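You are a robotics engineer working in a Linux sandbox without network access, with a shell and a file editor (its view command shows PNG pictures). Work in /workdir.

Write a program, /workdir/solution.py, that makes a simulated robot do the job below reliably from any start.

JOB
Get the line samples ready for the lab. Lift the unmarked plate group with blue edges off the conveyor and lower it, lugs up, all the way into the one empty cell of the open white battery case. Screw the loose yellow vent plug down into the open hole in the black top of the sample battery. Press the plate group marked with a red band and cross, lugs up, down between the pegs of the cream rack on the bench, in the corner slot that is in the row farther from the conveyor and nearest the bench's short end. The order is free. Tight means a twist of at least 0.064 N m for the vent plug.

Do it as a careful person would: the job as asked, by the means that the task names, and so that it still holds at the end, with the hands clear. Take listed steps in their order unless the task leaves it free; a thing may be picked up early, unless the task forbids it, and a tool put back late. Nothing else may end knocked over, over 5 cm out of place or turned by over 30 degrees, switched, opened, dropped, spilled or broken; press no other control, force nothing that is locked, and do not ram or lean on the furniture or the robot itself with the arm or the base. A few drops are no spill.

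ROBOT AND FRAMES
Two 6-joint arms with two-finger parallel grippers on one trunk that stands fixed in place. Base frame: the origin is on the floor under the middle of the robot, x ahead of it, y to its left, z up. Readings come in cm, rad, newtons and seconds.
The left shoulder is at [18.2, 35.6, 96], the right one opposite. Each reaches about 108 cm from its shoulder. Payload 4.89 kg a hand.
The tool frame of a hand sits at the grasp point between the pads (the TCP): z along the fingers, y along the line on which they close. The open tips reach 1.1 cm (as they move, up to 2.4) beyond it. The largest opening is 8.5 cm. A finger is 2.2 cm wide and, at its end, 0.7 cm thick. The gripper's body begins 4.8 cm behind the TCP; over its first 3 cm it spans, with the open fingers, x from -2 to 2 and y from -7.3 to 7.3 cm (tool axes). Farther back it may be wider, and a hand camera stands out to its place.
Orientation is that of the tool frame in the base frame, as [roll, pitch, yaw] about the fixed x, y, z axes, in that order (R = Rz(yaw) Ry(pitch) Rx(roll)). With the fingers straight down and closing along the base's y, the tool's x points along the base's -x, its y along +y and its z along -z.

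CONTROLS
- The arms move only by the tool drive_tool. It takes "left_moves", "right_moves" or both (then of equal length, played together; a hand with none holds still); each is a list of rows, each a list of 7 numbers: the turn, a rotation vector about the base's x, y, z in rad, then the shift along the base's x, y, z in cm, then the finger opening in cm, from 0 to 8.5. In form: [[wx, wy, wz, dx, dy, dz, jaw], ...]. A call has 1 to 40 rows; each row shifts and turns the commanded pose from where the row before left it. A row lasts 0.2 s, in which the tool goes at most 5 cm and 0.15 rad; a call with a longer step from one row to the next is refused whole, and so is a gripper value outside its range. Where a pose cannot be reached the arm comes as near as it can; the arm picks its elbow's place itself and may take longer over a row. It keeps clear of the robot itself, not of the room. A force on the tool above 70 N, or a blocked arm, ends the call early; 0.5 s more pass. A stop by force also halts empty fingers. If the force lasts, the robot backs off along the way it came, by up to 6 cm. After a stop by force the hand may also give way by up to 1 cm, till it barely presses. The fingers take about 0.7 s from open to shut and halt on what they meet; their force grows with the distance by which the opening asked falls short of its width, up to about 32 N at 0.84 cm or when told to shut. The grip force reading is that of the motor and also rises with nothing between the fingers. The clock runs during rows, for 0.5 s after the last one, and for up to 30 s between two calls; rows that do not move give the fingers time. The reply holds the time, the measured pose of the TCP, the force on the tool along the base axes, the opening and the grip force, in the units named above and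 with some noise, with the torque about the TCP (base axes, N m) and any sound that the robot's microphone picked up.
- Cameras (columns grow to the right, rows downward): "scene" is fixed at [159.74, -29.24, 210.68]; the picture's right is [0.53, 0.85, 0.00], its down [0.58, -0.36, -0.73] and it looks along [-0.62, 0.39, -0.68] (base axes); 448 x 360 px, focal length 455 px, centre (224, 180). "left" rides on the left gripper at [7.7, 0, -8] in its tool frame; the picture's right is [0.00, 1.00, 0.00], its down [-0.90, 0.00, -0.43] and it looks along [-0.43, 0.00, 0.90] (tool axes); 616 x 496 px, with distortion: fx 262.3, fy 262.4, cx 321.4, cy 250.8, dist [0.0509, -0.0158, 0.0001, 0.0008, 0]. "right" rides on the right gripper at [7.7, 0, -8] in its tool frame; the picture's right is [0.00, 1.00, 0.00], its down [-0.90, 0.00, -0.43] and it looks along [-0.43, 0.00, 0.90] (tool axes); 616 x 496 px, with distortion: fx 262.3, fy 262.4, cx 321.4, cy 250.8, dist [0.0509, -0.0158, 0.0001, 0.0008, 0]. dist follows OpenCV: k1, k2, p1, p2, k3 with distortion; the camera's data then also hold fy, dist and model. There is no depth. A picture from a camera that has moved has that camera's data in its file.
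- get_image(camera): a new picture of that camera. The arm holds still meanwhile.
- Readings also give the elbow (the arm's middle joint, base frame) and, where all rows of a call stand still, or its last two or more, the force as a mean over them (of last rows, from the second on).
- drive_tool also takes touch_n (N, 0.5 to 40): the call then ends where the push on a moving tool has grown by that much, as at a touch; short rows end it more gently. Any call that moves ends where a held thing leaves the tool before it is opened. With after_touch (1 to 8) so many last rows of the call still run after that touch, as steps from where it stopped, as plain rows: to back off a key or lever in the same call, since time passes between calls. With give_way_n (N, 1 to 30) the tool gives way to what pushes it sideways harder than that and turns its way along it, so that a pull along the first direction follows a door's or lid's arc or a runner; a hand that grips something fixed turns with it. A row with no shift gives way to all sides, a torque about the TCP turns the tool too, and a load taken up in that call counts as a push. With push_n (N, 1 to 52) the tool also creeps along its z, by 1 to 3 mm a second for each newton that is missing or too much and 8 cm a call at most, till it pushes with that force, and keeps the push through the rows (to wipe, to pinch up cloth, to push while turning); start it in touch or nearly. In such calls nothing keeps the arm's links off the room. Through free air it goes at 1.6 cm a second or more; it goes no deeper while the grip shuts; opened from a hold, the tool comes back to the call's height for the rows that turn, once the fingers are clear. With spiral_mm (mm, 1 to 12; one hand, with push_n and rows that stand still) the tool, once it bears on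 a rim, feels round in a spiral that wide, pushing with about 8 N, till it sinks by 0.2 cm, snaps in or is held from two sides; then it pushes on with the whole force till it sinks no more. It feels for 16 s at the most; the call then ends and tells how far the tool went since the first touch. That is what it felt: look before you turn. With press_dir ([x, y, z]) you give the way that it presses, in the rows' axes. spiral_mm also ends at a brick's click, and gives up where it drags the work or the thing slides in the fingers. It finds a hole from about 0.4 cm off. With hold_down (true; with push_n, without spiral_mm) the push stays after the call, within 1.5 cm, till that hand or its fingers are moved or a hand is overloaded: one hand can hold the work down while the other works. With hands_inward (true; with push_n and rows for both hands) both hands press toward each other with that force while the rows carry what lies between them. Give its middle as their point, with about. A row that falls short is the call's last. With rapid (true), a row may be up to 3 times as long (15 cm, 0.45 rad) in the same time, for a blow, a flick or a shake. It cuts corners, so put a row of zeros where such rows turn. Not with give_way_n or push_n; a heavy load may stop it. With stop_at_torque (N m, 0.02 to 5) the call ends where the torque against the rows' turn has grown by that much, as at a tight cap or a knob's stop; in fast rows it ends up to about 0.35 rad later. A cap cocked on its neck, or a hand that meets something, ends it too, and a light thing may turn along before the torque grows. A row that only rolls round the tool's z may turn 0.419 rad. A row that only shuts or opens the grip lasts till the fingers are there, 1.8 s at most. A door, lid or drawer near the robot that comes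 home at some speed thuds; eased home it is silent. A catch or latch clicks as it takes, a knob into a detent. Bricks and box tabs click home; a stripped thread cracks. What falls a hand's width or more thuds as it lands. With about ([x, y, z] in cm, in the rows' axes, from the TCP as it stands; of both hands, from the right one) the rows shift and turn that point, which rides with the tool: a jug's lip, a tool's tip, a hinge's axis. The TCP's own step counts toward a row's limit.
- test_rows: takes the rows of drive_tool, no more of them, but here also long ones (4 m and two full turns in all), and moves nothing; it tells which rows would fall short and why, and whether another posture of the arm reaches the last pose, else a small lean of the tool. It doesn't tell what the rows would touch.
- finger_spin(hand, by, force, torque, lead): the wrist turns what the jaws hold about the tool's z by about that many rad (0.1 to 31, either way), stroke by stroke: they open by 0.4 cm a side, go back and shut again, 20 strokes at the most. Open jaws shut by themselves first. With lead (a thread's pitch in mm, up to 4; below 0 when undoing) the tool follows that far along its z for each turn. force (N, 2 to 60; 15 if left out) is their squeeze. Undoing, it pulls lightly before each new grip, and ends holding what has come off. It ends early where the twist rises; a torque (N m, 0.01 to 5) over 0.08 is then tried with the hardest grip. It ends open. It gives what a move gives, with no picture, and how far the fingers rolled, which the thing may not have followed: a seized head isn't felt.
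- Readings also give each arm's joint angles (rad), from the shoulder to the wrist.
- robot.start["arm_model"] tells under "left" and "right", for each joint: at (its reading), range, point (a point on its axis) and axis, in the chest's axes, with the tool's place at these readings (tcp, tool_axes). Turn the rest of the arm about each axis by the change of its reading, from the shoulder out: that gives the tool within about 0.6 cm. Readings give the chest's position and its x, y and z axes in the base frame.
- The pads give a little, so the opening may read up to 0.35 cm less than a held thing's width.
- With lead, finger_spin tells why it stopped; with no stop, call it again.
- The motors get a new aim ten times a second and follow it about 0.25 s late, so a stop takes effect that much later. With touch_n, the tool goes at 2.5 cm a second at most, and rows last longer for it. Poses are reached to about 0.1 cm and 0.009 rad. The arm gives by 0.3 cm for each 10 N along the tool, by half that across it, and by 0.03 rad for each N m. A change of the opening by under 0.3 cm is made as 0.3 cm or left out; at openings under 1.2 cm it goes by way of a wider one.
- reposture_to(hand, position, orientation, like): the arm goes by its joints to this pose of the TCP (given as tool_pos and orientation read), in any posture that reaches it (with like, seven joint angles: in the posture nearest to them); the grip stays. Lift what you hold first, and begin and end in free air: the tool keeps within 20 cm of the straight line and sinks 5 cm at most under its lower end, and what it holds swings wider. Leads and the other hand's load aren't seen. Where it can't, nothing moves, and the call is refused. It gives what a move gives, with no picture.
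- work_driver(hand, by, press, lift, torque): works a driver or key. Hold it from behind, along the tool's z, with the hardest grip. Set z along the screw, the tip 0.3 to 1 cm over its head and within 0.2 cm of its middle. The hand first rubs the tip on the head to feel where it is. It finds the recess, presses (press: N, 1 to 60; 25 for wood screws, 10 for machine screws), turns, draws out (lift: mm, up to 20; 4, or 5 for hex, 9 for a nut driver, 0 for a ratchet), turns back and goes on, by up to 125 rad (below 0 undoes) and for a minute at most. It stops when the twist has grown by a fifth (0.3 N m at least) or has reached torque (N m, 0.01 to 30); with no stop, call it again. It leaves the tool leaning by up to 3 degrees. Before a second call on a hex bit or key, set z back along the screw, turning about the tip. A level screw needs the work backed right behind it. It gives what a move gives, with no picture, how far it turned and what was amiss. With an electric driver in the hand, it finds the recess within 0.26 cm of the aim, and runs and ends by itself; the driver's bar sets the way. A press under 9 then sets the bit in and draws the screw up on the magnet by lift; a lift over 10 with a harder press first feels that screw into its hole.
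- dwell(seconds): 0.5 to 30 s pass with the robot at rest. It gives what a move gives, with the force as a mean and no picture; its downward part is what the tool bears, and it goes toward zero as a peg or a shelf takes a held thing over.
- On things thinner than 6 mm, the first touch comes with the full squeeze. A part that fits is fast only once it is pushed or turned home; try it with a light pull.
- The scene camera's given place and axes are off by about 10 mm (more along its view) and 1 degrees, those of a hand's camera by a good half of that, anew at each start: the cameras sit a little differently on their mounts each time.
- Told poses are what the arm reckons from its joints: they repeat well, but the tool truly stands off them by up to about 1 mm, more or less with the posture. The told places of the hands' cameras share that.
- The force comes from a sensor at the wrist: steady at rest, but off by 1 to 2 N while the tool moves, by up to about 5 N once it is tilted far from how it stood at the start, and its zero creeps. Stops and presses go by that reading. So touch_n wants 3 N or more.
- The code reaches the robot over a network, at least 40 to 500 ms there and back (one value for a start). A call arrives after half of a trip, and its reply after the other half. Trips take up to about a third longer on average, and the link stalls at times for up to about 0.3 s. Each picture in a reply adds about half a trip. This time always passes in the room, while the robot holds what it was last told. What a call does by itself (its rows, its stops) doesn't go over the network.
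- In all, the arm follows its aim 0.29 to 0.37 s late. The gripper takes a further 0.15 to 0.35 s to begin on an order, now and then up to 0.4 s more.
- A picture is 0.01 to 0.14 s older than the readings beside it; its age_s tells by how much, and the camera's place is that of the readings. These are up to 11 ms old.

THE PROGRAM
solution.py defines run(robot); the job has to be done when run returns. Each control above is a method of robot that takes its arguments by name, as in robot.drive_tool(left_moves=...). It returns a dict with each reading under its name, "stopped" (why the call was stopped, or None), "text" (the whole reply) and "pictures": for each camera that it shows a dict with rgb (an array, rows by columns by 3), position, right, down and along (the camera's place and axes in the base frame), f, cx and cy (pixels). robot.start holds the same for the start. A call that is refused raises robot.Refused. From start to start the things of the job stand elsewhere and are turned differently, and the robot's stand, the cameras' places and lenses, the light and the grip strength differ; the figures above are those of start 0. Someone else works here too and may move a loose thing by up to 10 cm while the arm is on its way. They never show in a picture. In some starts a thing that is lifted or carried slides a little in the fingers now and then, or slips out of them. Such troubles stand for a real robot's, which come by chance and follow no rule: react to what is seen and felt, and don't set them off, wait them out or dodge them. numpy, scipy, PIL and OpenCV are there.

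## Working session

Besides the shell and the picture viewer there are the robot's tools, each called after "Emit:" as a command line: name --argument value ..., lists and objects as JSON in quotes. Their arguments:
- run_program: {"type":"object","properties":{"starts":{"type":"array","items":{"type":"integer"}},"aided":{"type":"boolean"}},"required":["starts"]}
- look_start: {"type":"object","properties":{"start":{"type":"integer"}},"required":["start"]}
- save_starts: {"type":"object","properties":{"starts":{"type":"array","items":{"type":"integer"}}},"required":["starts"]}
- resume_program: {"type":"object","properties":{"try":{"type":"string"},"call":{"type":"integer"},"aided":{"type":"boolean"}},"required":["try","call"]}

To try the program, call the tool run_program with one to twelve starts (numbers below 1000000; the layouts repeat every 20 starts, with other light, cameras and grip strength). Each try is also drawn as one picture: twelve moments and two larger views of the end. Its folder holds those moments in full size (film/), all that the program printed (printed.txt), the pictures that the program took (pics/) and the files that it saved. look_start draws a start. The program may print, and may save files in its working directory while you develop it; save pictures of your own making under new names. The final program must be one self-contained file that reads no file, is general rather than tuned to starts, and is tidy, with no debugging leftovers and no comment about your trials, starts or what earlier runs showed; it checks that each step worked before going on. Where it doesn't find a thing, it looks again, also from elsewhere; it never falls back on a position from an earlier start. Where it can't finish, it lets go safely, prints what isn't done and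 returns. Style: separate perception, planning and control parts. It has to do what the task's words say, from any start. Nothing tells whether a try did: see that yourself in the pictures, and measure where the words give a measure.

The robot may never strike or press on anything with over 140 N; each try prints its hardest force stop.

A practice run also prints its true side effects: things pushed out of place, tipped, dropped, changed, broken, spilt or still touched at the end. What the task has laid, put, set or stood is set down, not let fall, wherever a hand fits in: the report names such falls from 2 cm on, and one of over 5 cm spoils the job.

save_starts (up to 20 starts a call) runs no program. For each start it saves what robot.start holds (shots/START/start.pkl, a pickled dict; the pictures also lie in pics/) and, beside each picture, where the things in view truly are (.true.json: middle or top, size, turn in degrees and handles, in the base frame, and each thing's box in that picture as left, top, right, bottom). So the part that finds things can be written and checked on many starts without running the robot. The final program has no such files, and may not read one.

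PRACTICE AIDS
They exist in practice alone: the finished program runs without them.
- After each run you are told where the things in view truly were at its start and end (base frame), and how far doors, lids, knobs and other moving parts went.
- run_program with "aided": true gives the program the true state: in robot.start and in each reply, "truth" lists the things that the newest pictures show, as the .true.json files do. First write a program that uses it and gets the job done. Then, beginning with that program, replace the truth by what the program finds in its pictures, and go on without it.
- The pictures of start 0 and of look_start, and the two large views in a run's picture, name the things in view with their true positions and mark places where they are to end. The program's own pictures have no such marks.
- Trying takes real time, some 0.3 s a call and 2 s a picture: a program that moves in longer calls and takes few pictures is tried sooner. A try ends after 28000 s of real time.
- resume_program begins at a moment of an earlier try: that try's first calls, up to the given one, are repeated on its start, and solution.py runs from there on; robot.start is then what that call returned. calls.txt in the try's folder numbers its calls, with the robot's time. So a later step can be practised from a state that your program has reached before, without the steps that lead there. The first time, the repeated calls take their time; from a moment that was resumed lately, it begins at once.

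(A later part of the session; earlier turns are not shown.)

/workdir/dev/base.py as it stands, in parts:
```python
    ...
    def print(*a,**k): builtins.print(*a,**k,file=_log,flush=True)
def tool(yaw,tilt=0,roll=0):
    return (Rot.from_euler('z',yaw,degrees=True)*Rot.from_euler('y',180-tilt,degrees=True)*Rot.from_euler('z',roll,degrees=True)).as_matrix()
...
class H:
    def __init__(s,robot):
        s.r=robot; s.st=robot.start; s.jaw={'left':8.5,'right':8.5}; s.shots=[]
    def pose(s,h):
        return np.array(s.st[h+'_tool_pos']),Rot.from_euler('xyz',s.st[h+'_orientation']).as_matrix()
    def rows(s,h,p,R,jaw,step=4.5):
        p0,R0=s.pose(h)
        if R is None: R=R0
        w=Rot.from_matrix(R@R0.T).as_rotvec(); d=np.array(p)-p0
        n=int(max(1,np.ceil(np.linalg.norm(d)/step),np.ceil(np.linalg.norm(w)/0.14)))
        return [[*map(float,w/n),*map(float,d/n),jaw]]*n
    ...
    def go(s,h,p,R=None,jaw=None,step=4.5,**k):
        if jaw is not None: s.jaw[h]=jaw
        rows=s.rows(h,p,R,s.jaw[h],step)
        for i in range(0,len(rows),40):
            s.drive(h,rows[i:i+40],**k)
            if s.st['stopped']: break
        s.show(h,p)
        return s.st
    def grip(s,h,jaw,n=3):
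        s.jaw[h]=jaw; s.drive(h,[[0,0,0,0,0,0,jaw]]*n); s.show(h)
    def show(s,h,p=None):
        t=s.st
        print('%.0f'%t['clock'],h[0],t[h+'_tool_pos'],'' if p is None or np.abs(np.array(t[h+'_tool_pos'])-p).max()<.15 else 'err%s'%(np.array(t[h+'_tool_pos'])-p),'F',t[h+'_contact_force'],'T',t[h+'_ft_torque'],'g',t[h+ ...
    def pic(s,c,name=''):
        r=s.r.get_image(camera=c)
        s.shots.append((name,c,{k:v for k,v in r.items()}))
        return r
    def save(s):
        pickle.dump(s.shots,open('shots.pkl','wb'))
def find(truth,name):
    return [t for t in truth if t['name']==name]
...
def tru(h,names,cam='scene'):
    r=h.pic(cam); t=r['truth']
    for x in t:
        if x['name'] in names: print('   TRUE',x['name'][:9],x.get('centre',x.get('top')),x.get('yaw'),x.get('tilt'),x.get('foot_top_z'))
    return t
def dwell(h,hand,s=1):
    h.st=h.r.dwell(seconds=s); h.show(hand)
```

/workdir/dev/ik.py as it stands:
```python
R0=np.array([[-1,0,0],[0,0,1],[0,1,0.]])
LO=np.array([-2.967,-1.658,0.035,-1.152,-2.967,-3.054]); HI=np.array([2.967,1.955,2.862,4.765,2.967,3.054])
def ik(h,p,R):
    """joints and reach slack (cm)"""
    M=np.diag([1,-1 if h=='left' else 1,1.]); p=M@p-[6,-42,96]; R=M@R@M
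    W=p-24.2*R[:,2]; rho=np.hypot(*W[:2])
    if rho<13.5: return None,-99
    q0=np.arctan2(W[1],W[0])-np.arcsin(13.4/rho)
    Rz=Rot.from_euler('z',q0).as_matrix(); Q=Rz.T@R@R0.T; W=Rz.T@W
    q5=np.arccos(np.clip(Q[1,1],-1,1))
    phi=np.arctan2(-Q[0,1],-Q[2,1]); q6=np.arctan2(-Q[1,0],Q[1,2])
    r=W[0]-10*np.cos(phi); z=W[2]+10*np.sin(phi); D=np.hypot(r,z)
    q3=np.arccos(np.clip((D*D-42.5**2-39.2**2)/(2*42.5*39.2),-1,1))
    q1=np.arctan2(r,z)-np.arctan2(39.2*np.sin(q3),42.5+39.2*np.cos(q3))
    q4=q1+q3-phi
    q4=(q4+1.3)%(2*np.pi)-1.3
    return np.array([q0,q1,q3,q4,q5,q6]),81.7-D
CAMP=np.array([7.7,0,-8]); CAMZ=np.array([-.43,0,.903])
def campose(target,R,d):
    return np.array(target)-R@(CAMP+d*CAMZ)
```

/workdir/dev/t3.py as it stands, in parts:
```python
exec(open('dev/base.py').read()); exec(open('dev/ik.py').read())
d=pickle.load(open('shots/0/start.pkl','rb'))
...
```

```bash
cd /workdir; cat runs/007_start16/log.txt | cut -c1-140 | sed 's/stopped in row/ROW/'
```

```text
2 r [48.53, 3.23, 115.93]  F [-0.7, -0.6, 0.0] T [0.1, -0.11, -0.02] g 8.52 0.0 
--- 20 0.2 1.2
3 r [46.92, 1.57, 107.83]  F [-0.3, -0.5, 0.3] T [0.1, -0.05, 0.04] g 8.52 0.1 
5 r [48.3, 3.05, 102.01]  F [-0.7, -0.3, 0.7] T [0.06, -0.06, 0.02] g 8.52 0.1 
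8 r [48.31, 3.05, 102.02]  F [-1.1, 2.1, 0.7] T [0.13, 0.0, 0.03] g 3.81 20.4 
10 r [48.44, 3.1, 105.14]  F [0.2, -0.1, -11.9] T [0.02, 0.01, 0.04] g 3.81 20.4 
11 r [48.44, 3.1, 105.14]  F [0.0, 0.1, -12.0] T [-0.01, -0.01, 0.01] g 3.81 20.0 
   TRUE red-cross [48.7, 3.2, 100.7] 45.0 0 [93.1, 108.2]
14 r [48.32, 3.0, 102.03]  F [0.4, -0.6, -10.1] T [0.11, -0.1, 0.02] g 3.81 20.7 
16 r [48.29, 3.0, 101.99]  F [-0.2, -0.2, 0.6] T [0.06, -0.04, 0.04] g 8.52 0.1 
17 r [47.0, 1.52, 107.7]  F [0.4, 0.0, -0.4] T [0.06, 0.0, 0.02] g 8.52 0.2 
   TRUE red-cross [48.6, 3.1, 97.5] 44.0 0 [90.0, 105.1]
--- 35 0.3 0.5
19 r [45.9, 0.51, 107.78]  F [-0.6, 0.1, 0.0] T [0.05, -0.1, -0.01] g 8.52 0.1 
20 r [48.33, 2.91, 102.75]  F [-1.3, -0.1, 0.5] T [0.06, -0.19, -0.02] g 8.52 0.1 
23 r [48.33, 2.9, 102.75]  F [-1.7, 2.6, 0.0] T [0.18, -0.11, -0.05] g 3.81 20.7 
25 r [48.48, 2.9, 105.86]  F [-0.8, -0.2, -12.8] T [0.1, -0.15, -0.01] g 3.81 20.3 
26 r [48.48, 2.9, 105.84]  F [-1.0, -0.4, -12.9] T [0.12, -0.17, -0.01] g 3.81 20.8 
   TRUE red-cross [48.8, 3.1, 100.6] 45.0 1 [93.0, 108.2]
29 r [48.43, 2.92, 102.81]  F [0.6, 0.7, -6.0] T [0.01, -0.07, 0.02] g 3.81 20.8 
32 r [48.29, 2.92, 102.85]  F [-0.9, 0.0, 0.2] T [0.05, -0.13, -0.01] g 8.52 0.0 
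33 r [46.07, 0.39, 107.52] err[ 0.12 -0.06 -0.19] F [-0.4, 0.0, -0.8] T [0.1, -0.15, 0.0] g 8.52 0.1 
   TRUE red-cross [48.6, 3.1, 97.5] 45.0 0 [90.0, 105.1]
--- 45 0.5 0
34 r [45.24, -0.23, 107.57]  F [-0.6, 0.3, 0.7] T [0.01, -0.06, -0.03] g 8.52 0.1 
36 r [48.23, 2.79, 103.28]  F [-1.1, -0.1, -0.2] T [0.12, -0.21, -0.03] g 8.52 0.1 
38 r [48.22, 2.78, 103.26]  F [-1.3, -0.2, -0.1] T [0.29, -0.34, -0.16] g 3.81 21.4 
40 r [48.22, 2.76, 106.23]  F [-1.2, 0.1, -12.4] T [0.04, -0.15, -0.06] g 3.81 20.9 
42 r [48.21, 2.76, 106.22]  F [-1.2, -0.2, -12.6] T [0.08, -0.16, -0.05] g 3.81 21.0 
   TRUE red-cross [48.6, 3.1, 100.5] 45.0 0 [92.9, 108.1]
44 r [48.31, 2.76, 103.3]  F [-1.1, -0.1, -11.9] T [0.02, -0.12, -0.04] g 3.81 20.9 
46 r [48.29, 2.8, 103.26]  F [-1.5, 0.2, -0.1] T [0.05, -0.23, -0.08] g 8.52 0.1 
48 r [45.29, -0.29, 107.48]  F [-0.7, 0.1, -0.5] T [0.1, -0.19, -0.03] g 8.52 0.0 
   TRUE red-cross [48.8, 3.2, 97.5] 45.0 0 [90.0, 105.1]
--- 45 1.0 0.8
49 r [45.01, -0.55, 106.84]  F [-0.7, 0.5, 1.0] T [-0.03, -0.06, -0.05] g 8.52 0.1 
50 r [48.11, 2.46, 102.42]  F [-1.1, -0.5, -1.0] T [0.21, -0.21, 0.0] g 8.52 0.1 
53 r [48.08, 2.51, 102.41]  F [-1.6, 1.9, -0.9] T [-0.24, 0.08, -0.07] g 4.0 20.1 
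55 r [48.19, 2.55, 105.21] err[ 0.1   0.06 -0.29] F [-1.7, -0.7, -12.4] T [0.29, -0.35, -0.03] g 4.0 20.4 
56 r [48.18, 2.57, 105.23]  F [-1.8, -0.5, -12.5] T [0.28, -0.39, -0.07] g 4.0 20.4 
   TRUE red-cross [47.4, 1.7, 99.3] 45.0 15 [90.5, 108.1]
58 r [48.13, 2.51, 104.63] err[0.04 0.02 2.23] F [-2.2, -0.6, -4.7] T [0.28, -0.55, -0.07] g 4.0 20.5 ROW 5 (right hand): the for
62 r [48.13, 2.49, 104.63]  F [-1.4, -0.3, 0.3] T [0.1, -0.18, -0.04] g 8.52 0.0 
63 r [45.11, -0.55, 106.74]  F [-1.1, 0.0, -0.2] T [0.08, -0.16, -0.04] g 8.52 0.1 
   TRUE red-cross [46.5, 0.9, 97.5] 44.0 0 [90.0, 105.1]
--- 55 1.0 0
64 r [42.3, -3.26, 106.78]  F [-0.8, 0.3, -0.7] T [0.13, -0.18, -0.07] g 8.52 0.0 
66 r [45.79, 0.19, 103.33]  F [-2.2, 0.1, 0.4] T [0.04, -0.21, -0.15] g 8.52 0.1 
68 r [45.76, 0.17, 103.34]  F [-2.8, -0.1, 0.0] T [0.11, -0.19, -0.03] g 3.81 20.5 
70 r [45.87, 0.18, 106.22]  F [-2.4, 0.6, -13.0] T [0.03, -0.25, -0.23] g 3.81 20.1 
71 r [45.83, 0.19, 106.25]  F [-2.1, 0.5, -12.7] T [0.03, -0.21, -0.17] g 3.81 21.1 
   TRUE red-cross [46.6, 0.9, 100.5] 45.0 0 [92.9, 108.0]
74 r [45.74, 0.18, 103.34]  F [-0.1, 1.0, -6.8] T [0.24, -0.21, -0.17] g 3.81 20.3 
76 r [45.73, 0.18, 103.35]  F [-2.1, -0.1, -0.1] T [0.12, -0.23, -0.11] g 8.52 0.1 
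77 r [42.33, -3.28, 106.55] err[ 0.01  0.   -0.19] F [-1.3, 0.4, -0.5] T [0.1, -0.21, -0.1] g 8.52 0.0 
   TRUE red-cross [46.5, 0.8, 97.5] 45.0 0 [90.0, 105.1]
--- 55 2 0.8
78 r [41.61, -4.15, 105.97]  F [-1.9, -0.1, -0.1] T [0.1, -0.21, -0.1] g 8.52 0.1 
80 r [45.05, -0.6, 102.56]  F [-1.8, -0.8, 0.1] T [0.15, -0.21, -0.04] g 8.52 0.0 
82 r [45.02, -0.56, 102.52]  F [-4.4, -1.7, -0.7] T [0.18, -0.26, -0.06] g 4.28 18.8 
84 r [45.19, -0.62, 105.5]  F [-2.0, 0.3, -12.8] T [-0.04, -0.1, -0.15] g 3.81 21.4 
86 r [45.16, -0.65, 105.45]  F [-1.8, 0.8, -12.5] T [-0.12, -0.06, -0.17] g 3.81 20.4 
   TRUE red-cross [46.6, 0.8, 99.8] 45.0 0 [92.3, 107.4]
88 r [45.11, -0.56, 103.18] err[0.02 0.05 0.78] F [-0.3, 0.6, -8.2] T [0.04, -0.18, -0.12] g 3.81 21.6 ROW 7 (right hand): the fo
90 r [45.12, -0.53, 103.18]  F [-1.5, 0.3, 1.1] T [-0.02, -0.1, -0.11] g 8.52 0.1 
92 r [41.63, -4.11, 105.9]  F [-0.8, 0.7, -0.2] T [0.05, -0.13, -0.09] g 8.52 0.1 
   TRUE red-cross [46.6, 0.8, 97.5] 45.0 0 [90.0, 105.1]
```

```bash
cd /workdir; python3 - <<'E'
s=open('dev/base.py').read()
s=s.replace("s.shots=[]\n","s.shots=[]; s.cmd={k:s.pose(k) for k in s.jaw}\n",1)
s=s.replace("p0,R0=s.pose(h)\n        if R is None","p0,R0=s.cmd[h]\n        if R is None")
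s=s.replace("        rows=s.rows(h,p,R,s.jaw[h],step)\n","        if R is None: R=s.cmd[h][1]\n        rows=s.rows(h,p,R,s.jaw[h],step)\n")
s=s.replace("        s.show(h,p)\n        return s.st","        s.cmd[h]=s.pose(h) if s.st['stopped'] else (np.array(p,float),R)\n        s.show(h,p)\n        return s.st")
open('dev/base.py','w').write(s)
E
cat > dev/e6.py <<'E'
def run(robot):
    h=H(robot); N=['plate group']; l='left'; r='right'
    tr=robot.start['truth']
    g=np.array(find(tr,N[0])[0]['centre'])*[1,1,0]
    h.go(r,[38,-35,128],tool(0,0))
    h.go(l,[55,30,128],tool(0,0)); tr=h.pic(l)['truth']
    case=np.array(find(tr,'empty battery case')[0]['centre'])*[1,1,0]; cell=case+2.265*U; print(cell)
    R=tool(45,62); p=g-5*U+103.8*Z
    h.go(l,g-30*U+122*Z,R); h.go(l,p-7*R[:,2],R); h.pic(l); h.go(l,p,R,step=2); h.grip(l,0,4)
    h.go(l,p+.8*Z,step=.4); tru(h,N,l); h.go(l,p+.8*Z-6.5*U,step=1); tru(h,N,l); h.go(l,p-6.5*U,step=.4); h.grip(l,8.5)
    h.go(l,p-6.5*U-3*R[:,2]+2*Z); tr=tru(h,N,l); g=np.array(find(tr,N[0])[0]['centre'])*[1,1,0]
    R=tool(45,50); p=g-.7*U+105.15*Z; print(ik(l,p,R))
    h.go(l,p-4*R[:,2],R); h.go(l,p,R,step=2); h.grip(l,0,4)
    h.go(l,p+1.5*Z,step=.5); tru(h,N,l)
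    h.go(l,p+4*Z-6*U,step=1.5); h.go(l,p+17*Z-20*U,step=3); tru(h,N,l)
    R=tool(-45,50); D=-V; q=cell-.7*D
    h.go(l,q+121.5*Z,R,step=3); tru(h,N); h.pic(l)
    h.go(l,q+117*Z,R,step=.5,touch_n=5); h.go(l,q+108.9*Z,R,step=1,touch_n=8); tr=tru(h,N,l)
    gg=find(tr,N[0])[0]; c=np.array(gg['centre']); top=gg['foot_top_z'][1]
    for t in (10,15,20,25,30):
        R2=tool(45,t); tip=c*[1,1,0]+4.35*D+(top-1.5)*Z; p2=tip-2.45*R2[:,2]
        sl=min(ik(r,p2,R2)[1],ik(r,p2-4*R2[:,2],R2)[1]); print(t,sl)
        if sl>1: break
    h.go(r,p2-12*R2[:,2]+8*D-4*U,R2,jaw=3.2); h.pic(r); h.pic('scene')
    print(robot.test_rows(right_moves=h.rows(r,p2-4*R2[:,2],R2,3.2))['text'])
    h.go(r,p2-4*R2[:,2],R2,step=2); h.pic(r); h.go(r,p2,R2,step=1,touch_n=6); h.pic(r); h.pic('scene'); h.grip(r,0,4); h.show(l)
    h.grip(l,5.5); h.show(r); pl,Rl=h.cmd[l]; h.go(l,pl-8*Rl[:,2]); tru(h,N,r)
    h.go(r,p2-6*Z,step=.4,touch_n=8); dwell(h,r); tru(h,N,r); h.grip(r,2.2); tru(h,N,r); h.go(r,p2+2*Z,step=1); tru(h,N,r)
    h.save()
E
cat dev/base.py dev/ik.py dev/e6.py > solution.py
```

```text
(no output)
```

Emit:
run_program --starts '[12]' --aided true

```text
start 12: the program ran to its end; ended at 62 s after 50 calls; force stops 0; side effects: none; picture: runs/008_start12/film.png
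truly, at the start (base frame, cm): plate group middle [111.0, 50.6, 99.5], turned 45.0 degrees; dry sample battery middle [81.5, -40.0, 99.6], turned 45.0 degrees; red-crossed plate group middle [46.2, -6.1, 97.5], turned 45.0 degrees; fourth rack slot top [86.3, -5.0, 90.8], turned 45.0 degrees; white plate group middle [64.4, 2.2, 97.9], turned 135.0 degrees; white plate group middle [67.6, 5.4, 97.9], turned 135.0 degrees; white plate group middle [70.8, 8.6, 97.9], turned 135.0 degrees; empty battery case middle [72.4, 10.2, 98.0], turned 135.0 degrees
truly, at the end (base frame, cm): plate group middle [68.9, 6.3, 107.9], turned -43.0 degrees; dry sample battery middle [81.5, -40.0, 99.6], turned 45.0 degrees; red-crossed plate group middle [46.2, -6.1, 97.5], turned 45.0 degrees; fourth rack slot top [86.3, -5.0, 90.8], turned 45.0 degrees; white plate group middle [76.2, 13.8, 97.9], turned 137.0 degrees; white plate group middle [70.0, 7.2, 97.9], turned 137.0 degrees; empty battery case middle [71.6, 8.9, 98.0], turned 137.0 degrees; white plate group middle [79.2, 17.0, 97.9], turned 137.0 degrees; white plate group middle [66.8, 3.9, 97.9], turned 137.0 degrees; white plate group middle [63.8, 0.7, 97.9], turned 137.0 degrees; vent plug middle [66.5, -8.5, 90.8], turned 45.0 degrees; vent plug middle [71.8, -33.6, 108.2], turned 45.0 degrees
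truly, parts that move: slat belt slides from 0 (shut) to 520 (open) mm: -0 at the start, -0 to -0 on the way, 0 at the end; tamper foot slides from 0 (shut) to 28 (open) mm: -0 at the start, -0 to -0 on the way, -0 at the end
```

```bash
cd /workdir; cat > dev/lg.sh <<'E'
#!/bin/bash
cat runs/$1/log.txt | sed 's/stopped in row/ROW/; s/the force on the tool changed by as much as was asked.*/TOUCH/; s/; the commanded pose.*//' | cut -c1-${2:-190}
E
chmod +x dev/lg.sh; dev/lg.sh 008_start12
```

```text
2 r [37.99, -35.07, 128.01]  F [-0.2, -0.2, 0.4] T [0.02, 0.0, -0.01] g 8.53 0.1 
4 l [54.92, 30.0, 128.1]  F [0.0, -1.0, 0.8] T [0.14, 0.01, 0.0] g 8.53 0.0 
[74.  11.8  0. ]
7 l [89.79, 29.4, 122.01]  F [1.6, 0.3, 0.4] T [-0.03, 0.11, 0.02] g 8.53 0.1 
9 l [103.03, 42.7, 107.19]  F [1.8, -0.4, 1.8] T [-0.08, 0.24, 0.11] g 8.53 0.0 
10 l [107.35, 47.08, 103.92]  F [1.6, -0.7, 1.4] T [-0.02, 0.19, 0.12] g 8.53 0.0 
13 l [107.43, 47.07, 103.81]  F [3.2, -1.4, 1.6] T [0.08, 0.14, -0.11] g 3.8 26.8 
14 l [107.52, 47.16, 104.24] err[ 0.06  0.1  -0.36] F [1.6, 0.1, -10.0] T [-0.44, 0.51, 0.03] g 3.8 26.8 
   TRUE plate gro [111.0, 50.6, 99.8] 45.0 3 [92.0, 107.6]
16 l [102.83, 42.44, 104.56]  F [2.7, -0.1, -9.2] T [-0.41, 0.51, 0.09] g 3.8 26.5 
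   TRUE plate gro [106.2, 45.8, 100.0] 45.0 4 [92.0, 108.0]
18 l [102.75, 42.51, 104.0] err[-0.12  0.04  0.2 ] F [-0.4, -3.6, -0.3] T [-0.11, -0.06, 0.09] g 3.8 26.9  the left forearm leant on something, up to 15 N
21 l [102.63, 42.6, 103.97]  F [2.2, 0.2, 1.1] T [-0.07, 0.21, 0.11] g 8.53 0.1  the left forearm leant on something, up to 21 N
23 l [100.98, 40.64, 107.21]  F [1.5, -0.5, 1.6] T [-0.09, 0.21, 0.11] g 8.53 0.0  the left forearm leant on something, up to 29 N
   TRUE plate gro [106.2, 46.2, 99.5] 45.0 0 [92.0, 107.1]
(array([-0.05,  1.19,  0.33,  2.24,  2.11,  0.53]), np.float64(1.0784472535980427))
25 l [103.53, 43.52, 107.81]  F [1.9, 0.2, 0.3] T [0.0, 0.17, 0.04] g 8.53 0.0 
26 l [105.68, 45.58, 105.18]  F [2.1, -0.2, 0.5] T [0.0, 0.22, 0.11] g 8.53 0.1 
30 l [105.67, 45.58, 105.22]  F [-1.0, -2.6, 1.1] T [-0.3, 0.14, 0.08] g 3.8 26.7 
31 l [105.78, 45.77, 106.38] err[ 0.07  0.06 -0.27] F [2.4, -0.1, -11.4] T [-0.18, 0.22, 0.03] g 3.8 27.4 
   TRUE plate gro [106.3, 46.3, 100.9] 45.0 0 [93.3, 108.5]
33 l [101.46, 41.47, 109.1]  F [1.6, -0.5, -11.3] T [-0.07, 0.27, 0.09] g 3.8 26.2 
35 l [91.56, 31.59, 122.14]  F [1.7, -0.7, -11.0] T [-0.08, 0.3, 0.11] g 3.8 27.3 
   TRUE plate gro [92.1, 32.2, 115.8] 45.0 1 [108.2, 123.4]
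38 l [73.5, 12.33, 121.56]  F [0.0, 0.7, -10.5] T [0.19, 0.2, -0.01] g 3.8 26.9 
   TRUE plate gro [74.1, 11.8, 114.5] -45.0 1 [106.8, 122.2]
40 l [73.57, 12.26, 120.67] err[ 0.06 -0.04  3.67] F [0.1, -0.9, -8.7] T [0.43, 0.27, 0.12] g 3.8 26.8 ROW 4 (left hand): TOUCH
41 l [73.58, 12.26, 120.62] err[ 0.07 -0.04 11.72] F [-0.2, -0.2, -10.6] T [0.22, 0.15, 0.07] g 3.8 26.8 ROW 2 (left hand): TOUCH
   TRUE plate gro [74.1, 11.8, 113.6] -45.0 0 [106.0, 121.1]
10 -6.546205314407274
15 -3.765642147626181
20 -0.9632327111653751
25 1.8417041158521101
45 r [75.76, -4.07, 132.68]  F [-0.5, 0.2, 0.2] T [0.0, -0.04, 0.0] g 3.2 0.0 
every row is in reach
47 r [75.37, 6.72, 125.5]  F [-0.2, 0.0, 0.5] T [0.02, 0.02, 0.02] g 3.2 0.0 
50 r [76.52, 7.9, 122.02] err[ 0.08 -0.09  0.2 ] F [-0.9, -0.7, 3.5] T [-0.03, 0.09, 0.03] g 3.2 0.4 
52 r [76.4, 7.99, 122.11]  F [-2.2, -0.1, 5.5] T [0.11, 0.0, 0.15] g 1.2 26.6 
52 l [73.6, 12.26, 120.63]  F [1.6, 0.8, -11.8] T [0.22, 0.19, -0.03] g 3.8 27.1 
54 l [73.55, 12.27, 120.74]  F [0.0, -0.2, 2.3] T [0.25, 0.16, 0.06] g 5.49 0.1 
54 r [76.38, 8.01, 122.1]  F [-1.5, 0.2, 4.8] T [0.07, -0.02, 0.14] g 1.2 26.6 
55 l [69.13, 16.57, 125.81]  F [1.1, 0.0, 1.3] T [0.17, 0.19, -0.04] g 5.49 0.0 
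   TRUE plate gro [74.1, 11.8, 113.5] -45.0 0 [106.0, 121.1]
56 r [76.36, 7.98, 122.1] err[-0.08 -0.01  6.28] F [-2.7, 1.8, -0.1] T [-0.07, 0.0, 0.02] g 1.2 26.1 ROW 3 (right hand): TOUCH
58 r [76.41, 8.01, 122.11]  F [-2.7, 1.5, 2.4] T [-0.1, 0.08, 0.04] g 1.2 26.8 
   TRUE plate gro [74.1, 11.8, 113.5] -45.0 0 [106.0, 121.1]
60 r [76.49, 7.97, 122.02]  F [0.1, 0.2, -0.1] T [0.01, 0.03, 0.04] g 2.16 0.0 
   TRUE plate gro [68.9, 6.3, 107.9] -43.0 90 [106.0, 109.8]
61 r [76.5, 7.95, 123.74]  F [-0.3, 0.0, -0.1] T [0.05, -0.01, 0.02] g 2.16 0.1 
   TRUE plate gro [68.9, 6.3, 107.9] -43.0 90 [106.0, 109.8]
```

View /workdir/runs/008_start12/film.png

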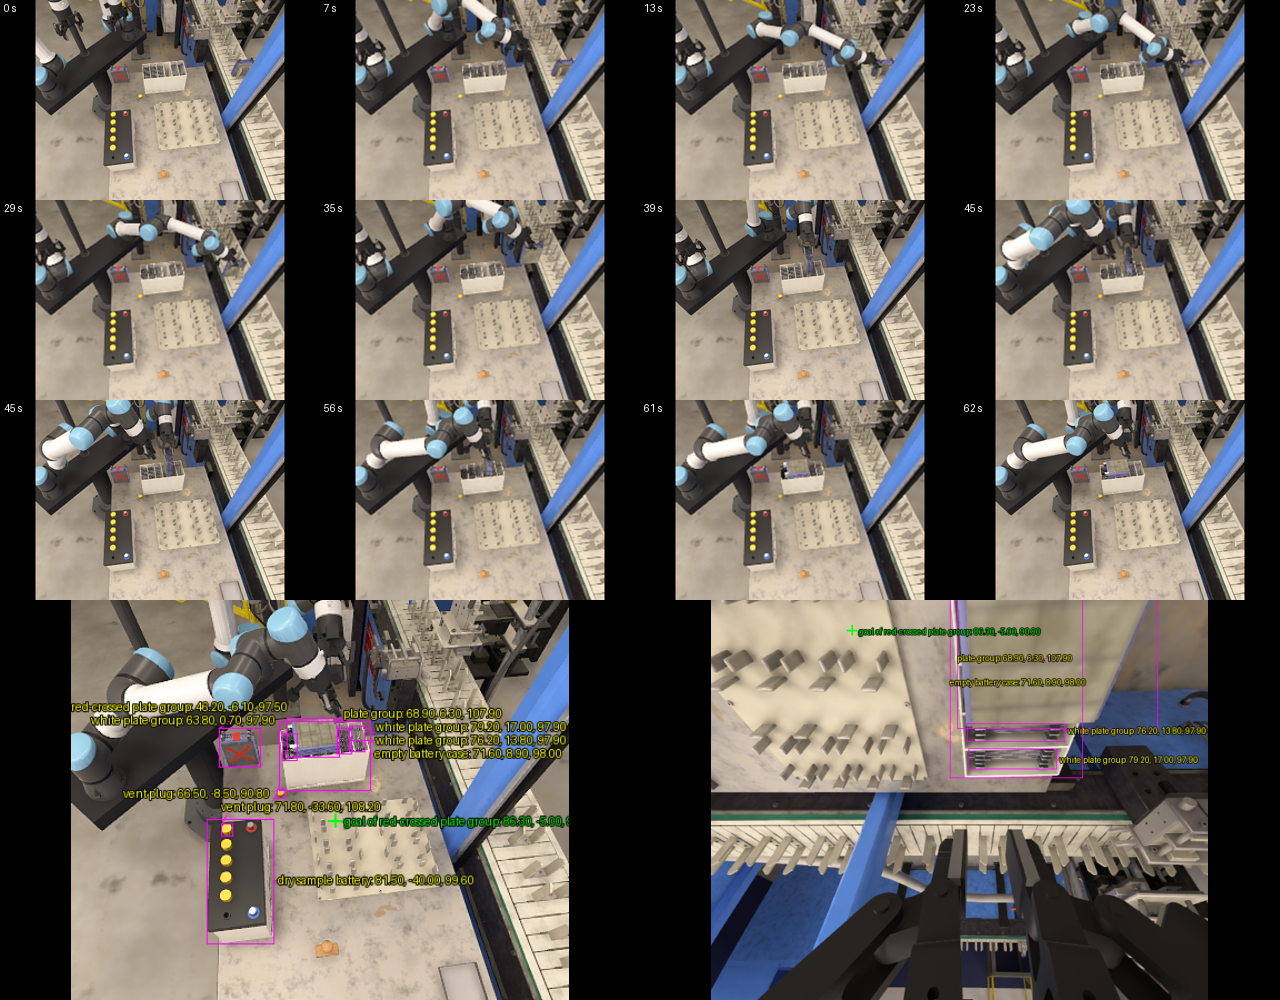

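```bash
cd /workdir; cat > dev/t5.py <<'E'
exec(open('dev/base.py').read()); exec(open('dev/ik.py').read())
def w1(h,p,R):
    q,sl=ik(h,p,R); W=p-24.2*R[:,2]; ph=q[1]+q[2]-q[3]; s=-1 if h=='left' else 1
    e=np.array([np.cos(ph)*np.cos(q[0]),s*np.cos(ph)*np.sin(q[0]),-np.sin(ph)]); return W-10*e,e,sl
g=np.array([111,50.6,0])
for t,b,z in((62,5,103.8),(62,11.5,104.6),(62,11.5,103.8),(62,14.1,107.2),(55,5.5,104.6),(55,12,104.6),(52,6,104.6),(52,12,104.6),(50,6.5,104.6),(50,7.2,105.15)):
    print(t,b,z,*w1('left',g-b*U+z*Z,tool(45,t)))
E
python3 dev/t5.py
sed -i 's/R=tool(45,62); p=g-5\*U+103.8\*Z/R=tool(45,55); p=g-5.5*U+104.4*Z/; s/(top-1.5)\*Z/(top-1.55+1.1*np.sin(np.radians(t)))*Z/' dev/e6.py; cat dev/base.py dev/ik.py dev/e6.py > solution.py
```

```text
62 5 103.8 [ 86.49  31.73 107.06] [0.59 0.02 0.81] 0.9062132206068725
62 11.5 104.6 [ 81.69  27.45 108.01] [ 0.61 -0.01  0.79] 4.852407684723687
62 11.5 103.8 [ 81.69  27.45 107.21] [ 0.61 -0.01  0.79] 4.973401296015751
62 14.1 107.2 [ 79.76  25.76 110.69] [ 0.62 -0.02  0.79] 5.931599650334917
55 5.5 104.6 [ 86.23  32.37 111.22] [0.69 0.03 0.73] 0.5762489230780119
55 12 104.6 [ 81.44  28.14 111.4 ] [ 0.71 -0.    0.71] 4.624086658239122
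52 6 104.6 [ 86.03  32.52 112.62] [0.72 0.04 0.69] 0.5171468796948204
52 12 104.6 [ 81.62  28.63 112.79] [0.74 0.   0.67] 4.246516548717295
50 6.5 104.6 [ 85.81  32.53 113.54] [0.75 0.04 0.66] 0.5382679080964721
50 7.2 105.15 [ 85.3   32.07 114.1 ] [0.75 0.03 0.66] 0.862688416340518
```

Emit:
run_program --starts '[12]' --aided true

```text
start 12: the program ran to its end; ended at 69 s after 50 calls; force stops 0; side effects: case is still touched; picture: runs/009_start12/film.png
truly, at the start (base frame, cm): plate group middle [111.0, 50.6, 99.5], turned 45.0 degrees; dry sample battery middle [81.5, -40.0, 99.6], turned 45.0 degrees; red-crossed plate group middle [46.2, -6.1, 97.5], turned 45.0 degrees; fourth rack slot top [86.3, -5.0, 90.8], turned 45.0 degrees; white plate group middle [64.4, 2.2, 97.9], turned 135.0 degrees; white plate group middle [67.6, 5.4, 97.9], turned 135.0 degrees; white plate group middle [70.8, 8.6, 97.9], turned 135.0 degrees; empty battery case middle [72.4, 10.2, 98.0], turned 135.0 degrees
truly, at the end (base frame, cm): plate group middle [89.7, 23.9, 91.9], turned -44.0 degrees; dry sample battery middle [81.5, -40.0, 99.6], turned 45.0 degrees; red-crossed plate group middle [46.6, -5.9, 97.5], turned 45.0 degrees; fourth rack slot top [86.3, -5.0, 90.8], turned 45.0 degrees; white plate group middle [80.3, 18.2, 97.9], turned 135.0 degrees; white plate group middle [77.2, 15.0, 97.9], turned 135.0 degrees; white plate group middle [70.8, 8.6, 97.9], turned 135.0 degrees; empty battery case middle [72.4, 10.2, 98.0], turned 135.0 degrees; white plate group middle [67.6, 5.4, 97.9], turned 135.0 degrees; white plate group middle [64.4, 2.2, 97.9], turned 135.0 degrees; vent plug middle [66.5, -8.5, 90.8],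 turned 45.0 degrees
truly, parts that move: slat belt slides from 0 (shut) to 520 (open) mm: -0 at the start, -0 to -0 on the way, -0 at the end; tamper foot slides from 0 (shut) to 28 (open) mm: -0 at the start, -0 to -0 on the way, -0 at the end; top bench drawer slides from 0 (shut) to 380 (open) mm: 0 at the start, 0 to 0 on the way, 0 at the end
```

```bash
cd /workdir; dev/lg.sh 009_start12 | tail -n +5
```

```text
9 l [103.09, 42.68, 108.45]  F [1.7, 0.3, 0.9] T [-0.06, 0.2, 0.05] g 8.53 0.0 
10 l [107.06, 46.62, 104.49]  F [0.9, -0.7, 1.2] T [-0.02, 0.15, 0.07] g 8.53 0.1 
13 l [107.09, 46.66, 104.44]  F [0.9, -1.2, 1.3] T [-0.09, 0.27, 0.39] g 3.8 26.8 
14 l [107.11, 46.74, 104.8] err[-0.    0.03 -0.4 ] F [2.7, 0.2, -10.0] T [-0.36, 0.5, 0.1] g 3.8 26.9 
   TRUE plate gro [111.0, 50.6, 99.8] 45.0 2 [92.0, 107.6]
17 l [102.49, 42.06, 105.25]  F [2.7, 0.9, -10.0] T [-0.4, 0.52, 0.07] g 3.8 26.3 
   TRUE plate gro [106.2, 45.8, 100.0] 45.0 5 [92.0, 108.0]
18 l [102.39, 41.91, 104.95] err[-0.12 -0.2   0.55] F [-0.7, -1.7, -0.1] T [-0.04, 0.0, 0.08] g 3.8 27.2 
22 l [102.32, 41.88, 104.82]  F [1.6, -0.1, 0.7] T [-0.02, 0.18, 0.07] g 8.53 0.1 
23 l [100.71, 40.31, 108.23]  F [2.1, 0.0, 1.4] T [-0.07, 0.28, 0.08] g 8.53 0.0 
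   TRUE plate gro [106.1, 45.6, 99.5] 45.0 0 [92.0, 107.1]
(array([-0.04,  1.18,  0.33,  2.24,  2.12,  0.54]), np.float64(1.125443212554444))
25 l [103.39, 42.83, 107.85]  F [1.6, -0.3, 0.7] T [0.01, 0.16, 0.08] g 8.53 0.1 
27 l [105.53, 44.98, 105.28]  F [1.5, -0.9, 0.8] T [0.06, 0.2, 0.12] g 8.53 0.0 
30 l [105.53, 44.98, 105.23]  F [-1.1, 0.8, 1.4] T [0.01, 0.4, 0.11] g 3.8 26.7 
31 l [105.61, 44.98, 106.67]  F [1.3, -0.3, -11.3] T [-0.07, 0.23, 0.05] g 3.8 27.4 
   TRUE plate gro [106.2, 45.6, 100.9] 45.0 0 [93.4, 108.5]
34 l [101.33, 40.69, 109.27] err[-0.03 -0.17  0.12] F [1.8, -2.9, 1.8] T [-0.05, 0.15, 0.09] g 3.59 26.4 
36 l [91.51, 30.87, 122.18]  F [1.4, -0.1, -11.8] T [-0.08, 0.2, 0.04] g 3.59 26.8 
   TRUE plate gro [91.8, 31.2, 111.6] 45.0 25 [102.3, 120.9]
39 l [79.85, 18.77, 121.84] err[6.34 6.47 0.34] F [1.4, 0.1, 1.9] T [0.11, 0.31, -0.03] g 0.0 20.5 ROW 8 (left hand): the held thing left the tool
   TRUE plate gro [89.7, 23.9, 91.9] -44.0 90 [90.0, 93.8]
44 l [73.55, 12.26, 117.06]  F [0.4, 0.6, 1.7] T [0.13, 0.17, -0.03] g 0.0 20.4 
48 l [73.57, 12.25, 108.92]  F [0.2, 0.0, 2.2] T [0.2, 0.15, 0.06] g 0.0 20.4 
   TRUE plate gro [89.7, 23.9, 91.9] -44.0 90 [90.0, 93.8]
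10 -12.789721123580549
15 -10.196592688438685
20 -7.979758578248948
25 -5.873276839793945
30 -3.9028118221146997
53 r [90.5, 7.25, 105.44]  F [0.0, 0.5, -0.1] T [-0.02, 0.04, 0.01] g 3.2 0.1 
right hand would fall short: row 2, 3 (row 2: joint 3 at its end (1 is at the shoulder); short by 3.1 cm and 0.0 rad; no clear posture reaches the last pose from here)
55 r [90.37, 11.55, 102.78] err[-0.13 -6.99  4.39] F [13.7, -3.0, 6.8] T [0.3, 0.88, 0.02] g 3.04 0.1  the right upper arm leant on something, up to 18 N
56 r [90.23, 11.45, 102.64] err[-1.68 -8.51  7.72] F [0.2, -1.4, 1.0] T [0.03, 0.09, 0.12] g 3.17 0.0 ROW 2 (right hand): TOUCH
60 r [90.31, 11.47, 102.6]  F [-0.3, 0.3, 0.2] T [0.02, 0.01, 0.02] g 0.0 22.1 
60 l [73.57, 12.25, 108.94]  F [0.4, -0.3, 1.6] T [0.2, 0.16, 0.01] g 0.0 20.0 
62 l [73.58, 12.25, 108.94]  F [0.6, -0.3, 1.3] T [0.18, 0.15, 0.0] g 5.56 0.0 
62 r [90.31, 11.46, 102.61]  F [-0.3, 0.4, 0.4] T [-0.02, 0.02, 0.01] g 0.0 22.4 
63 l [69.22, 16.56, 114.06]  F [0.9, 0.6, 0.9] T [0.12, 0.13, -0.05] g 5.56 0.1 
   TRUE plate gro [89.7, 23.9, 91.9] -44.0 90 [90.0, 93.8]
64 r [90.27, 11.87, 102.04] err[-1.64 -8.09 13.12] F [-0.1, 0.1, 0.1] T [0.0, 0.01, 0.02] g 0.0 21.9 ROW 5 (right hand): TOUCH
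66 r [90.29, 11.88, 102.05]  F [-0.2, 0.4, 0.1] T [-0.02, 0.0, 0.0] g 0.0 21.4 
   TRUE plate gro [89.7, 23.9, 91.9] -44.0 90 [90.0, 93.8]
68 r [90.37, 11.5, 102.09]  F [7.8, -2.2, 2.1] T [0.12, 0.46, 0.06] g 2.13 0.0 
   TRUE plate gro [89.7, 23.9, 91.9] -44.0 90 [90.0, 93.8]
69 r [90.4, 11.61, 102.09] err[-1.51 -8.35  5.17] F [2.9, -9.1, 4.1] T [0.41, 0.39, 0.52] g 2.13 0.2 
   TRUE plate gro [89.7, 23.9, 91.9] -44.0 90 [90.0, 93.8]
```

```bash
cd /workdir; python3 - <<'E'
s=open('dev/e6.py').read()
s=s.replace("    h.go(l,p+4*Z-6*U,step=1.5); h.go(l,p+17*Z-20*U,step=3); tru(h,N,l)\n","""    for dz,du in ((2.5,2),(4,6),(9,12),(17,19)):
        h.go(l,p+dz*Z-du*U,step=1.5); tru(h,N,l)
        if h.st['left_contact_force'][2]>-7: h.save(); return
""")
s=s.replace("    h.go(l,q+117*Z,R","    if h.st['left_contact_force'][2]>-7: h.save(); return\n    h.go(l,q+117*Z,R")
s=s.replace("    gg=find(tr,N[0])[0];","    if h.st['stopped']: h.save(); return\n    gg=find(tr,N[0])[0];")
open('dev/e6.py','w').write(s)
E
cat dev/base.py dev/ik.py dev/e6.py > solution.py
```

```text
(no output)
```

Emit:
run_program --starts '[18,32]' --aided true

```text
start 18: the program ran to its end; ended at 83 s after 55 calls; force stops 0; side effects: none; picture: runs/010_start18/film.png
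truly, at the start (base frame, cm): plate group middle [111.0, 50.6, 99.5], turned 45.0 degrees; dry sample battery middle [79.5, -39.8, 99.6], turned -135.0 degrees; red-crossed plate group middle [51.9, -0.4, 97.5], turned 45.0 degrees; fourth rack slot top [86.3, -5.0, 90.8], turned 45.0 degrees; vent plug middle [76.3, -33.4, 108.2], turned -135.0 degrees; vent plug middle [79.5, -36.7, 108.2], turned -135.0 degrees; vent plug middle [66.5, -8.5, 90.8], turned 45.0 degrees
truly, at the end (base frame, cm): plate group middle [79.8, 17.2, 97.9], turned -45.0 degrees; dry sample battery middle [79.5, -39.8, 99.6], turned -135.0 degrees; red-crossed plate group middle [51.9, -0.4, 97.5], turned 45.0 degrees; fourth rack slot top [86.3, -5.0, 90.8], turned 45.0 degrees; white plate group middle [76.5, 14.2, 97.9], turned 135.0 degrees; empty battery case middle [78.1, 15.8, 98.0], turned 135.0 degrees; white plate group middle [82.9, 20.6, 97.9], turned 135.0 degrees; white plate group middle [73.3, 11.0, 97.9], turned 135.0 degrees; white plate group middle [86.1, 23.8, 97.9], turned 135.0 degrees; white plate group middle [70.1, 7.8, 97.9], turned 135.0 degrees; vent plug middle [66.5, -8.5, 90.8], turned 45.0 degrees
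truly, parts that move: slat belt slides from 0 (shut) to 520 (open) mm: -0 at the start, -0 to -0 on the way, 0 at the end; tamper foot slides from 0 (shut) to 28 (open) mm: -0 at the start, -0 to -0 on the way, -0 at the end

start 32: the program ran to its end; ended at 79 s after 55 calls; force stops 0; side effects: none; picture: runs/010_start32/film.png
truly, at the start (base frame, cm): plate group middle [111.0, 50.6, 99.5], turned 45.0 degrees; dry sample battery middle [81.5, -40.0, 99.6], turned 45.0 degrees; red-crossed plate group middle [46.2, -6.1, 97.5], turned 45.0 degrees; fourth rack slot top [86.3, -5.0, 90.8], turned 45.0 degrees
truly, at the end (base frame, cm): plate group middle [73.9, 11.9, 97.9], turned -45.0 degrees; dry sample battery middle [81.5, -40.0, 99.6], turned 45.0 degrees; red-crossed plate group middle [46.2, -6.1, 97.5], turned 45.0 degrees; fourth rack slot top [86.3, -5.0, 90.8], turned 45.0 degrees; white plate group middle [70.8, 8.6, 97.9], turned 135.0 degrees; empty battery case middle [72.4, 10.2, 98.0], turned 135.0 degrees; white plate group middle [77.2, 15.0, 97.9], turned 135.0 degrees; white plate group middle [67.6, 5.4, 97.9], turned 135.0 degrees; white plate group middle [80.4, 18.1, 97.9], turned 135.0 degrees; white plate group middle [64.4, 2.2, 97.9], turned 135.0 degrees; vent plug middle [66.5, -8.5, 90.8], turned 45.0 degrees; vent plug middle [71.8, -33.6, 108.2], turned 45.0 degrees
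truly, parts that move: slat belt slides from 0 (shut) to 520 (open) mm: -0 at the start, -0 to -0 on the way, 0 at the end; tamper foot slides from 0 (shut) to 28 (open) mm: -0 at the start, -0 to -0 on the way, -0 at the end; top bench drawer slides from 0 (shut) to 380 (open) mm: 0 at the start, 0 to 0 on the way, 0 at the end
```

```bash
cd /workdir; dev/lg.sh 010_start18 | tail -n +19;  dev/lg.sh 010_start32 | tail -n +19
```

```text
31 l [105.59, 45.21, 105.21]  F [-1.7, -0.4, -2.9] T [0.27, -0.36, -0.09] g 3.78 38.3 
33 l [105.69, 45.28, 106.74]  F [-1.0, -0.2, -13.7] T [0.09, -0.11, -0.1] g 3.78 38.5 
   TRUE plate gro [106.3, 45.9, 101.1] 45.0 0 [93.5, 108.6]
35 l [104.27, 43.79, 107.73]  F [-1.0, 0.1, -14.8] T [0.16, -0.19, -0.11] g 3.78 38.5 
   TRUE plate gro [104.9, 44.4, 102.1] 45.0 0 [94.5, 109.7]
37 l [101.45, 41.0, 109.21]  F [-1.0, 0.5, -14.3] T [0.08, -0.14, -0.12] g 3.78 39.1 
   TRUE plate gro [102.0, 41.6, 103.6] 45.0 0 [96.0, 111.1]
39 l [97.23, 36.74, 114.12]  F [-1.0, -0.5, -15.1] T [0.23, -0.2, -0.07] g 3.78 38.6 
   TRUE plate gro [97.8, 37.4, 108.5] 45.0 0 [100.9, 116.1]
42 l [92.29, 31.76, 122.16]  F [-1.0, -0.1, -14.5] T [0.14, -0.18, -0.09] g 3.78 38.8 
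   TRUE plate gro [92.8, 32.4, 116.5] 45.0 0 [109.0, 124.1]
46 l [79.11, 17.89, 121.57]  F [2.2, 1.3, -13.4] T [-0.22, 0.16, -0.24] g 3.78 38.5 
   TRUE plate gro [79.7, 17.3, 115.9] -45.0 0 [108.3, 123.5]
50 l [79.12, 17.89, 117.04]  F [1.9, 0.7, -13.6] T [-0.17, 0.12, -0.15] g 3.78 38.5 
54 l [79.14, 17.83, 108.91]  F [2.3, 0.7, -13.5] T [-0.17, 0.17, -0.21] g 3.78 38.0 
   TRUE plate gro [79.8, 17.3, 103.2] -45.0 0 [95.7, 110.8]
10 -7.863712628729303
15 -5.106809478920653
20 -2.363805360752309
25 0.3427420772895715
30 2.6719975767402815
58 r [80.6, 0.53, 122.36]  F [0.2, -0.2, -1.6] T [0.1, -0.04, 0.02] g 3.24 0.0 
every row is in reach
62 r [80.7, 11.93, 115.33]  F [-0.3, -0.1, -1.2] T [0.06, -0.09, 0.01] g 3.24 0.0 
65 r [82.02, 13.34, 111.89]  F [0.2, 0.2, -1.0] T [0.01, -0.01, 0.02] g 3.24 0.0 
68 r [82.03, 13.37, 111.85]  F [-1.1, 1.0, -0.9] T [0.2, 0.12, 0.15] g 1.21 39.4 
68 l [79.18, 17.8, 108.91]  F [3.5, -0.8, -13.8] T [-0.26, 0.05, -0.24] g 3.78 38.3 
70 l [79.14, 17.83, 108.93]  F [2.6, 0.7, -1.4] T [-0.25, 0.11, -0.23] g 5.58 0.0 
70 r [82.05, 13.39, 111.09]  F [-2.2, 2.0, -8.4] T [-0.05, -0.03, -0.02] g 1.21 38.4 
71 l [74.78, 22.19, 114.04]  F [2.6, 0.5, -1.8] T [-0.25, 0.08, -0.21] g 5.58 0.1 
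   TRUE plate gro [79.8, 17.2, 102.6] -45.0 1 [95.0, 110.2]
75 r [82.02, 13.39, 107.92] err[0.01 0.03 2.  ] F [-2.7, 0.6, -1.0] T [-0.06, -0.18, -0.05] g 1.21 38.6 ROW 14 (right hand): TOUCH
76 r [82.02, 13.39, 107.92]  F [1.0, 3.3, -1.1] T [-0.05, -0.14, 0.01] g 1.21 38.5 
   TRUE plate gro [79.8, 17.2, 99.2] -45.0 0 [91.6, 106.8]
79 r [81.95, 13.32, 107.97]  F [-0.6, 1.9, 0.0] T [0.06, -0.04, 0.02] g 2.15 0.0 
   TRUE plate gro [79.8, 17.2, 97.9] -45.0 0 [90.4, 105.5]
82 r [82.12, 13.38, 113.87]  F [0.2, -0.2, -1.7] T [0.1, -0.06, 0.02] g 2.15 0.1 
   TRUE plate gro [79.8, 17.2, 97.9] -45.0 0 [90.4, 105.5]
29 l [105.64, 45.26, 105.18]  F [1.1, -2.0, -0.5] T [0.19, -0.01, 0.16] g 3.8 25.3 
32 l [105.71, 45.3, 106.72]  F [-0.2, -0.9, -13.5] T [0.14, -0.04, 0.11] g 3.8 25.9 
   TRUE plate gro [106.2, 45.8, 101.1] 45.0 0 [93.5, 108.7]
33 l [104.32, 43.86, 107.72]  F [0.6, -0.2, -13.5] T [0.08, 0.03, 0.15] g 3.8 26.0 
   TRUE plate gro [104.8, 44.4, 102.1] 45.0 0 [94.6, 109.7]
35 l [101.4, 41.05, 109.24]  F [0.6, -0.9, -13.3] T [0.13, 0.06, 0.18] g 3.8 25.5 
   TRUE plate gro [101.9, 41.6, 103.7] 45.0 0 [96.1, 111.2]
37 l [97.21, 36.8, 114.24]  F [0.7, -0.3, -13.0] T [0.07, 0.09, 0.15] g 3.8 25.5 
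   TRUE plate gro [97.7, 37.3, 108.6] 45.0 0 [101.0, 116.2]
40 l [92.21, 31.86, 122.25]  F [0.5, -0.7, -13.5] T [0.13, 0.01, 0.17] g 3.8 26.2 
   TRUE plate gro [92.7, 32.4, 116.2] 45.0 0 [108.6, 123.8]
44 l [73.55, 12.21, 121.55]  F [0.6, 0.9, -11.0] T [-0.03, 0.29, -0.08] g 3.8 25.8 
   TRUE plate gro [74.0, 11.8, 115.5] -45.0 0 [107.9, 123.1]
48 l [73.52, 12.22, 117.03]  F [0.6, 1.0, -10.7] T [-0.01, 0.31, -0.09] g 3.8 26.3 
52 l [73.5, 12.23, 108.88]  F [0.9, 0.5, -11.0] T [0.04, 0.29, -0.05] g 3.8 25.9 
   TRUE plate gro [74.0, 11.8, 102.9] -45.0 0 [95.3, 110.5]
10 -0.7267313778908147
15 2.026316050664036
55 r [77.3, -2.33, 123.15]  F [-0.3, -0.3, -0.1] T [0.04, -0.04, 0.01] g 3.2 0.0 
every row is in reach
58 r [75.93, 7.52, 115.47]  F [0.3, -0.2, 0.1] T [0.04, 0.04, 0.03] g 3.2 0.1 
61 r [76.65, 8.34, 111.63]  F [-0.1, 0.1, 0.6] T [-0.02, 0.02, 0.02] g 3.2 0.1 
64 r [76.65, 8.36, 111.61]  F [-2.2, 1.5, 0.3] T [0.03, 0.02, 0.13] g 1.19 26.5 
64 l [73.53, 12.19, 108.91]  F [2.2, -0.6, -10.7] T [-0.04, 0.22, -0.14] g 3.8 25.7 
66 l [73.52, 12.22, 108.93]  F [0.4, 1.1, 0.7] T [-0.12, 0.18, -0.08] g 5.48 0.1 
66 r [76.71, 8.42, 111.27]  F [-1.8, 1.8, -7.1] T [-0.08, -0.02, 0.07] g 1.19 25.4 
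67 l [69.22, 16.56, 114.04]  F [0.4, 1.1, 0.6] T [-0.15, 0.14, -0.08] g 5.48 0.1 
   TRUE plate gro [74.1, 11.7, 102.5] -45.0 1 [94.8, 110.2]
71 r [76.65, 8.46, 106.65] err[0.02 0.18 1.05] F [-3.0, 2.1, -0.1] T [-0.09, 0.11, 0.09] g 1.19 25.4 ROW 15 (right hand): TOUCH
73 r [76.67, 8.47, 106.65]  F [-3.5, 1.5, 0.4] T [0.07, -0.06, 0.04] g 1.19 25.8 
   TRUE plate gro [74.0, 11.9, 98.0] -45.0 0 [90.4, 105.5]
76 r [76.43, 8.69, 106.66]  F [-8.0, 3.7, -4.6] T [0.04, 0.11, -0.01] g 2.05 0.1 
   TRUE plate gro [74.0, 11.9, 98.0] -45.0 0 [90.4, 105.5]
79 r [76.63, 8.04, 113.53] err[ 0.   -0.24 -0.07] F [0.4, 0.2, -0.5] T [-0.01, 0.04, 0.01] g 2.15 0.0 
   TRUE plate gro [73.9, 11.9, 97.9] -45.0 0 [90.4, 105.5]
```

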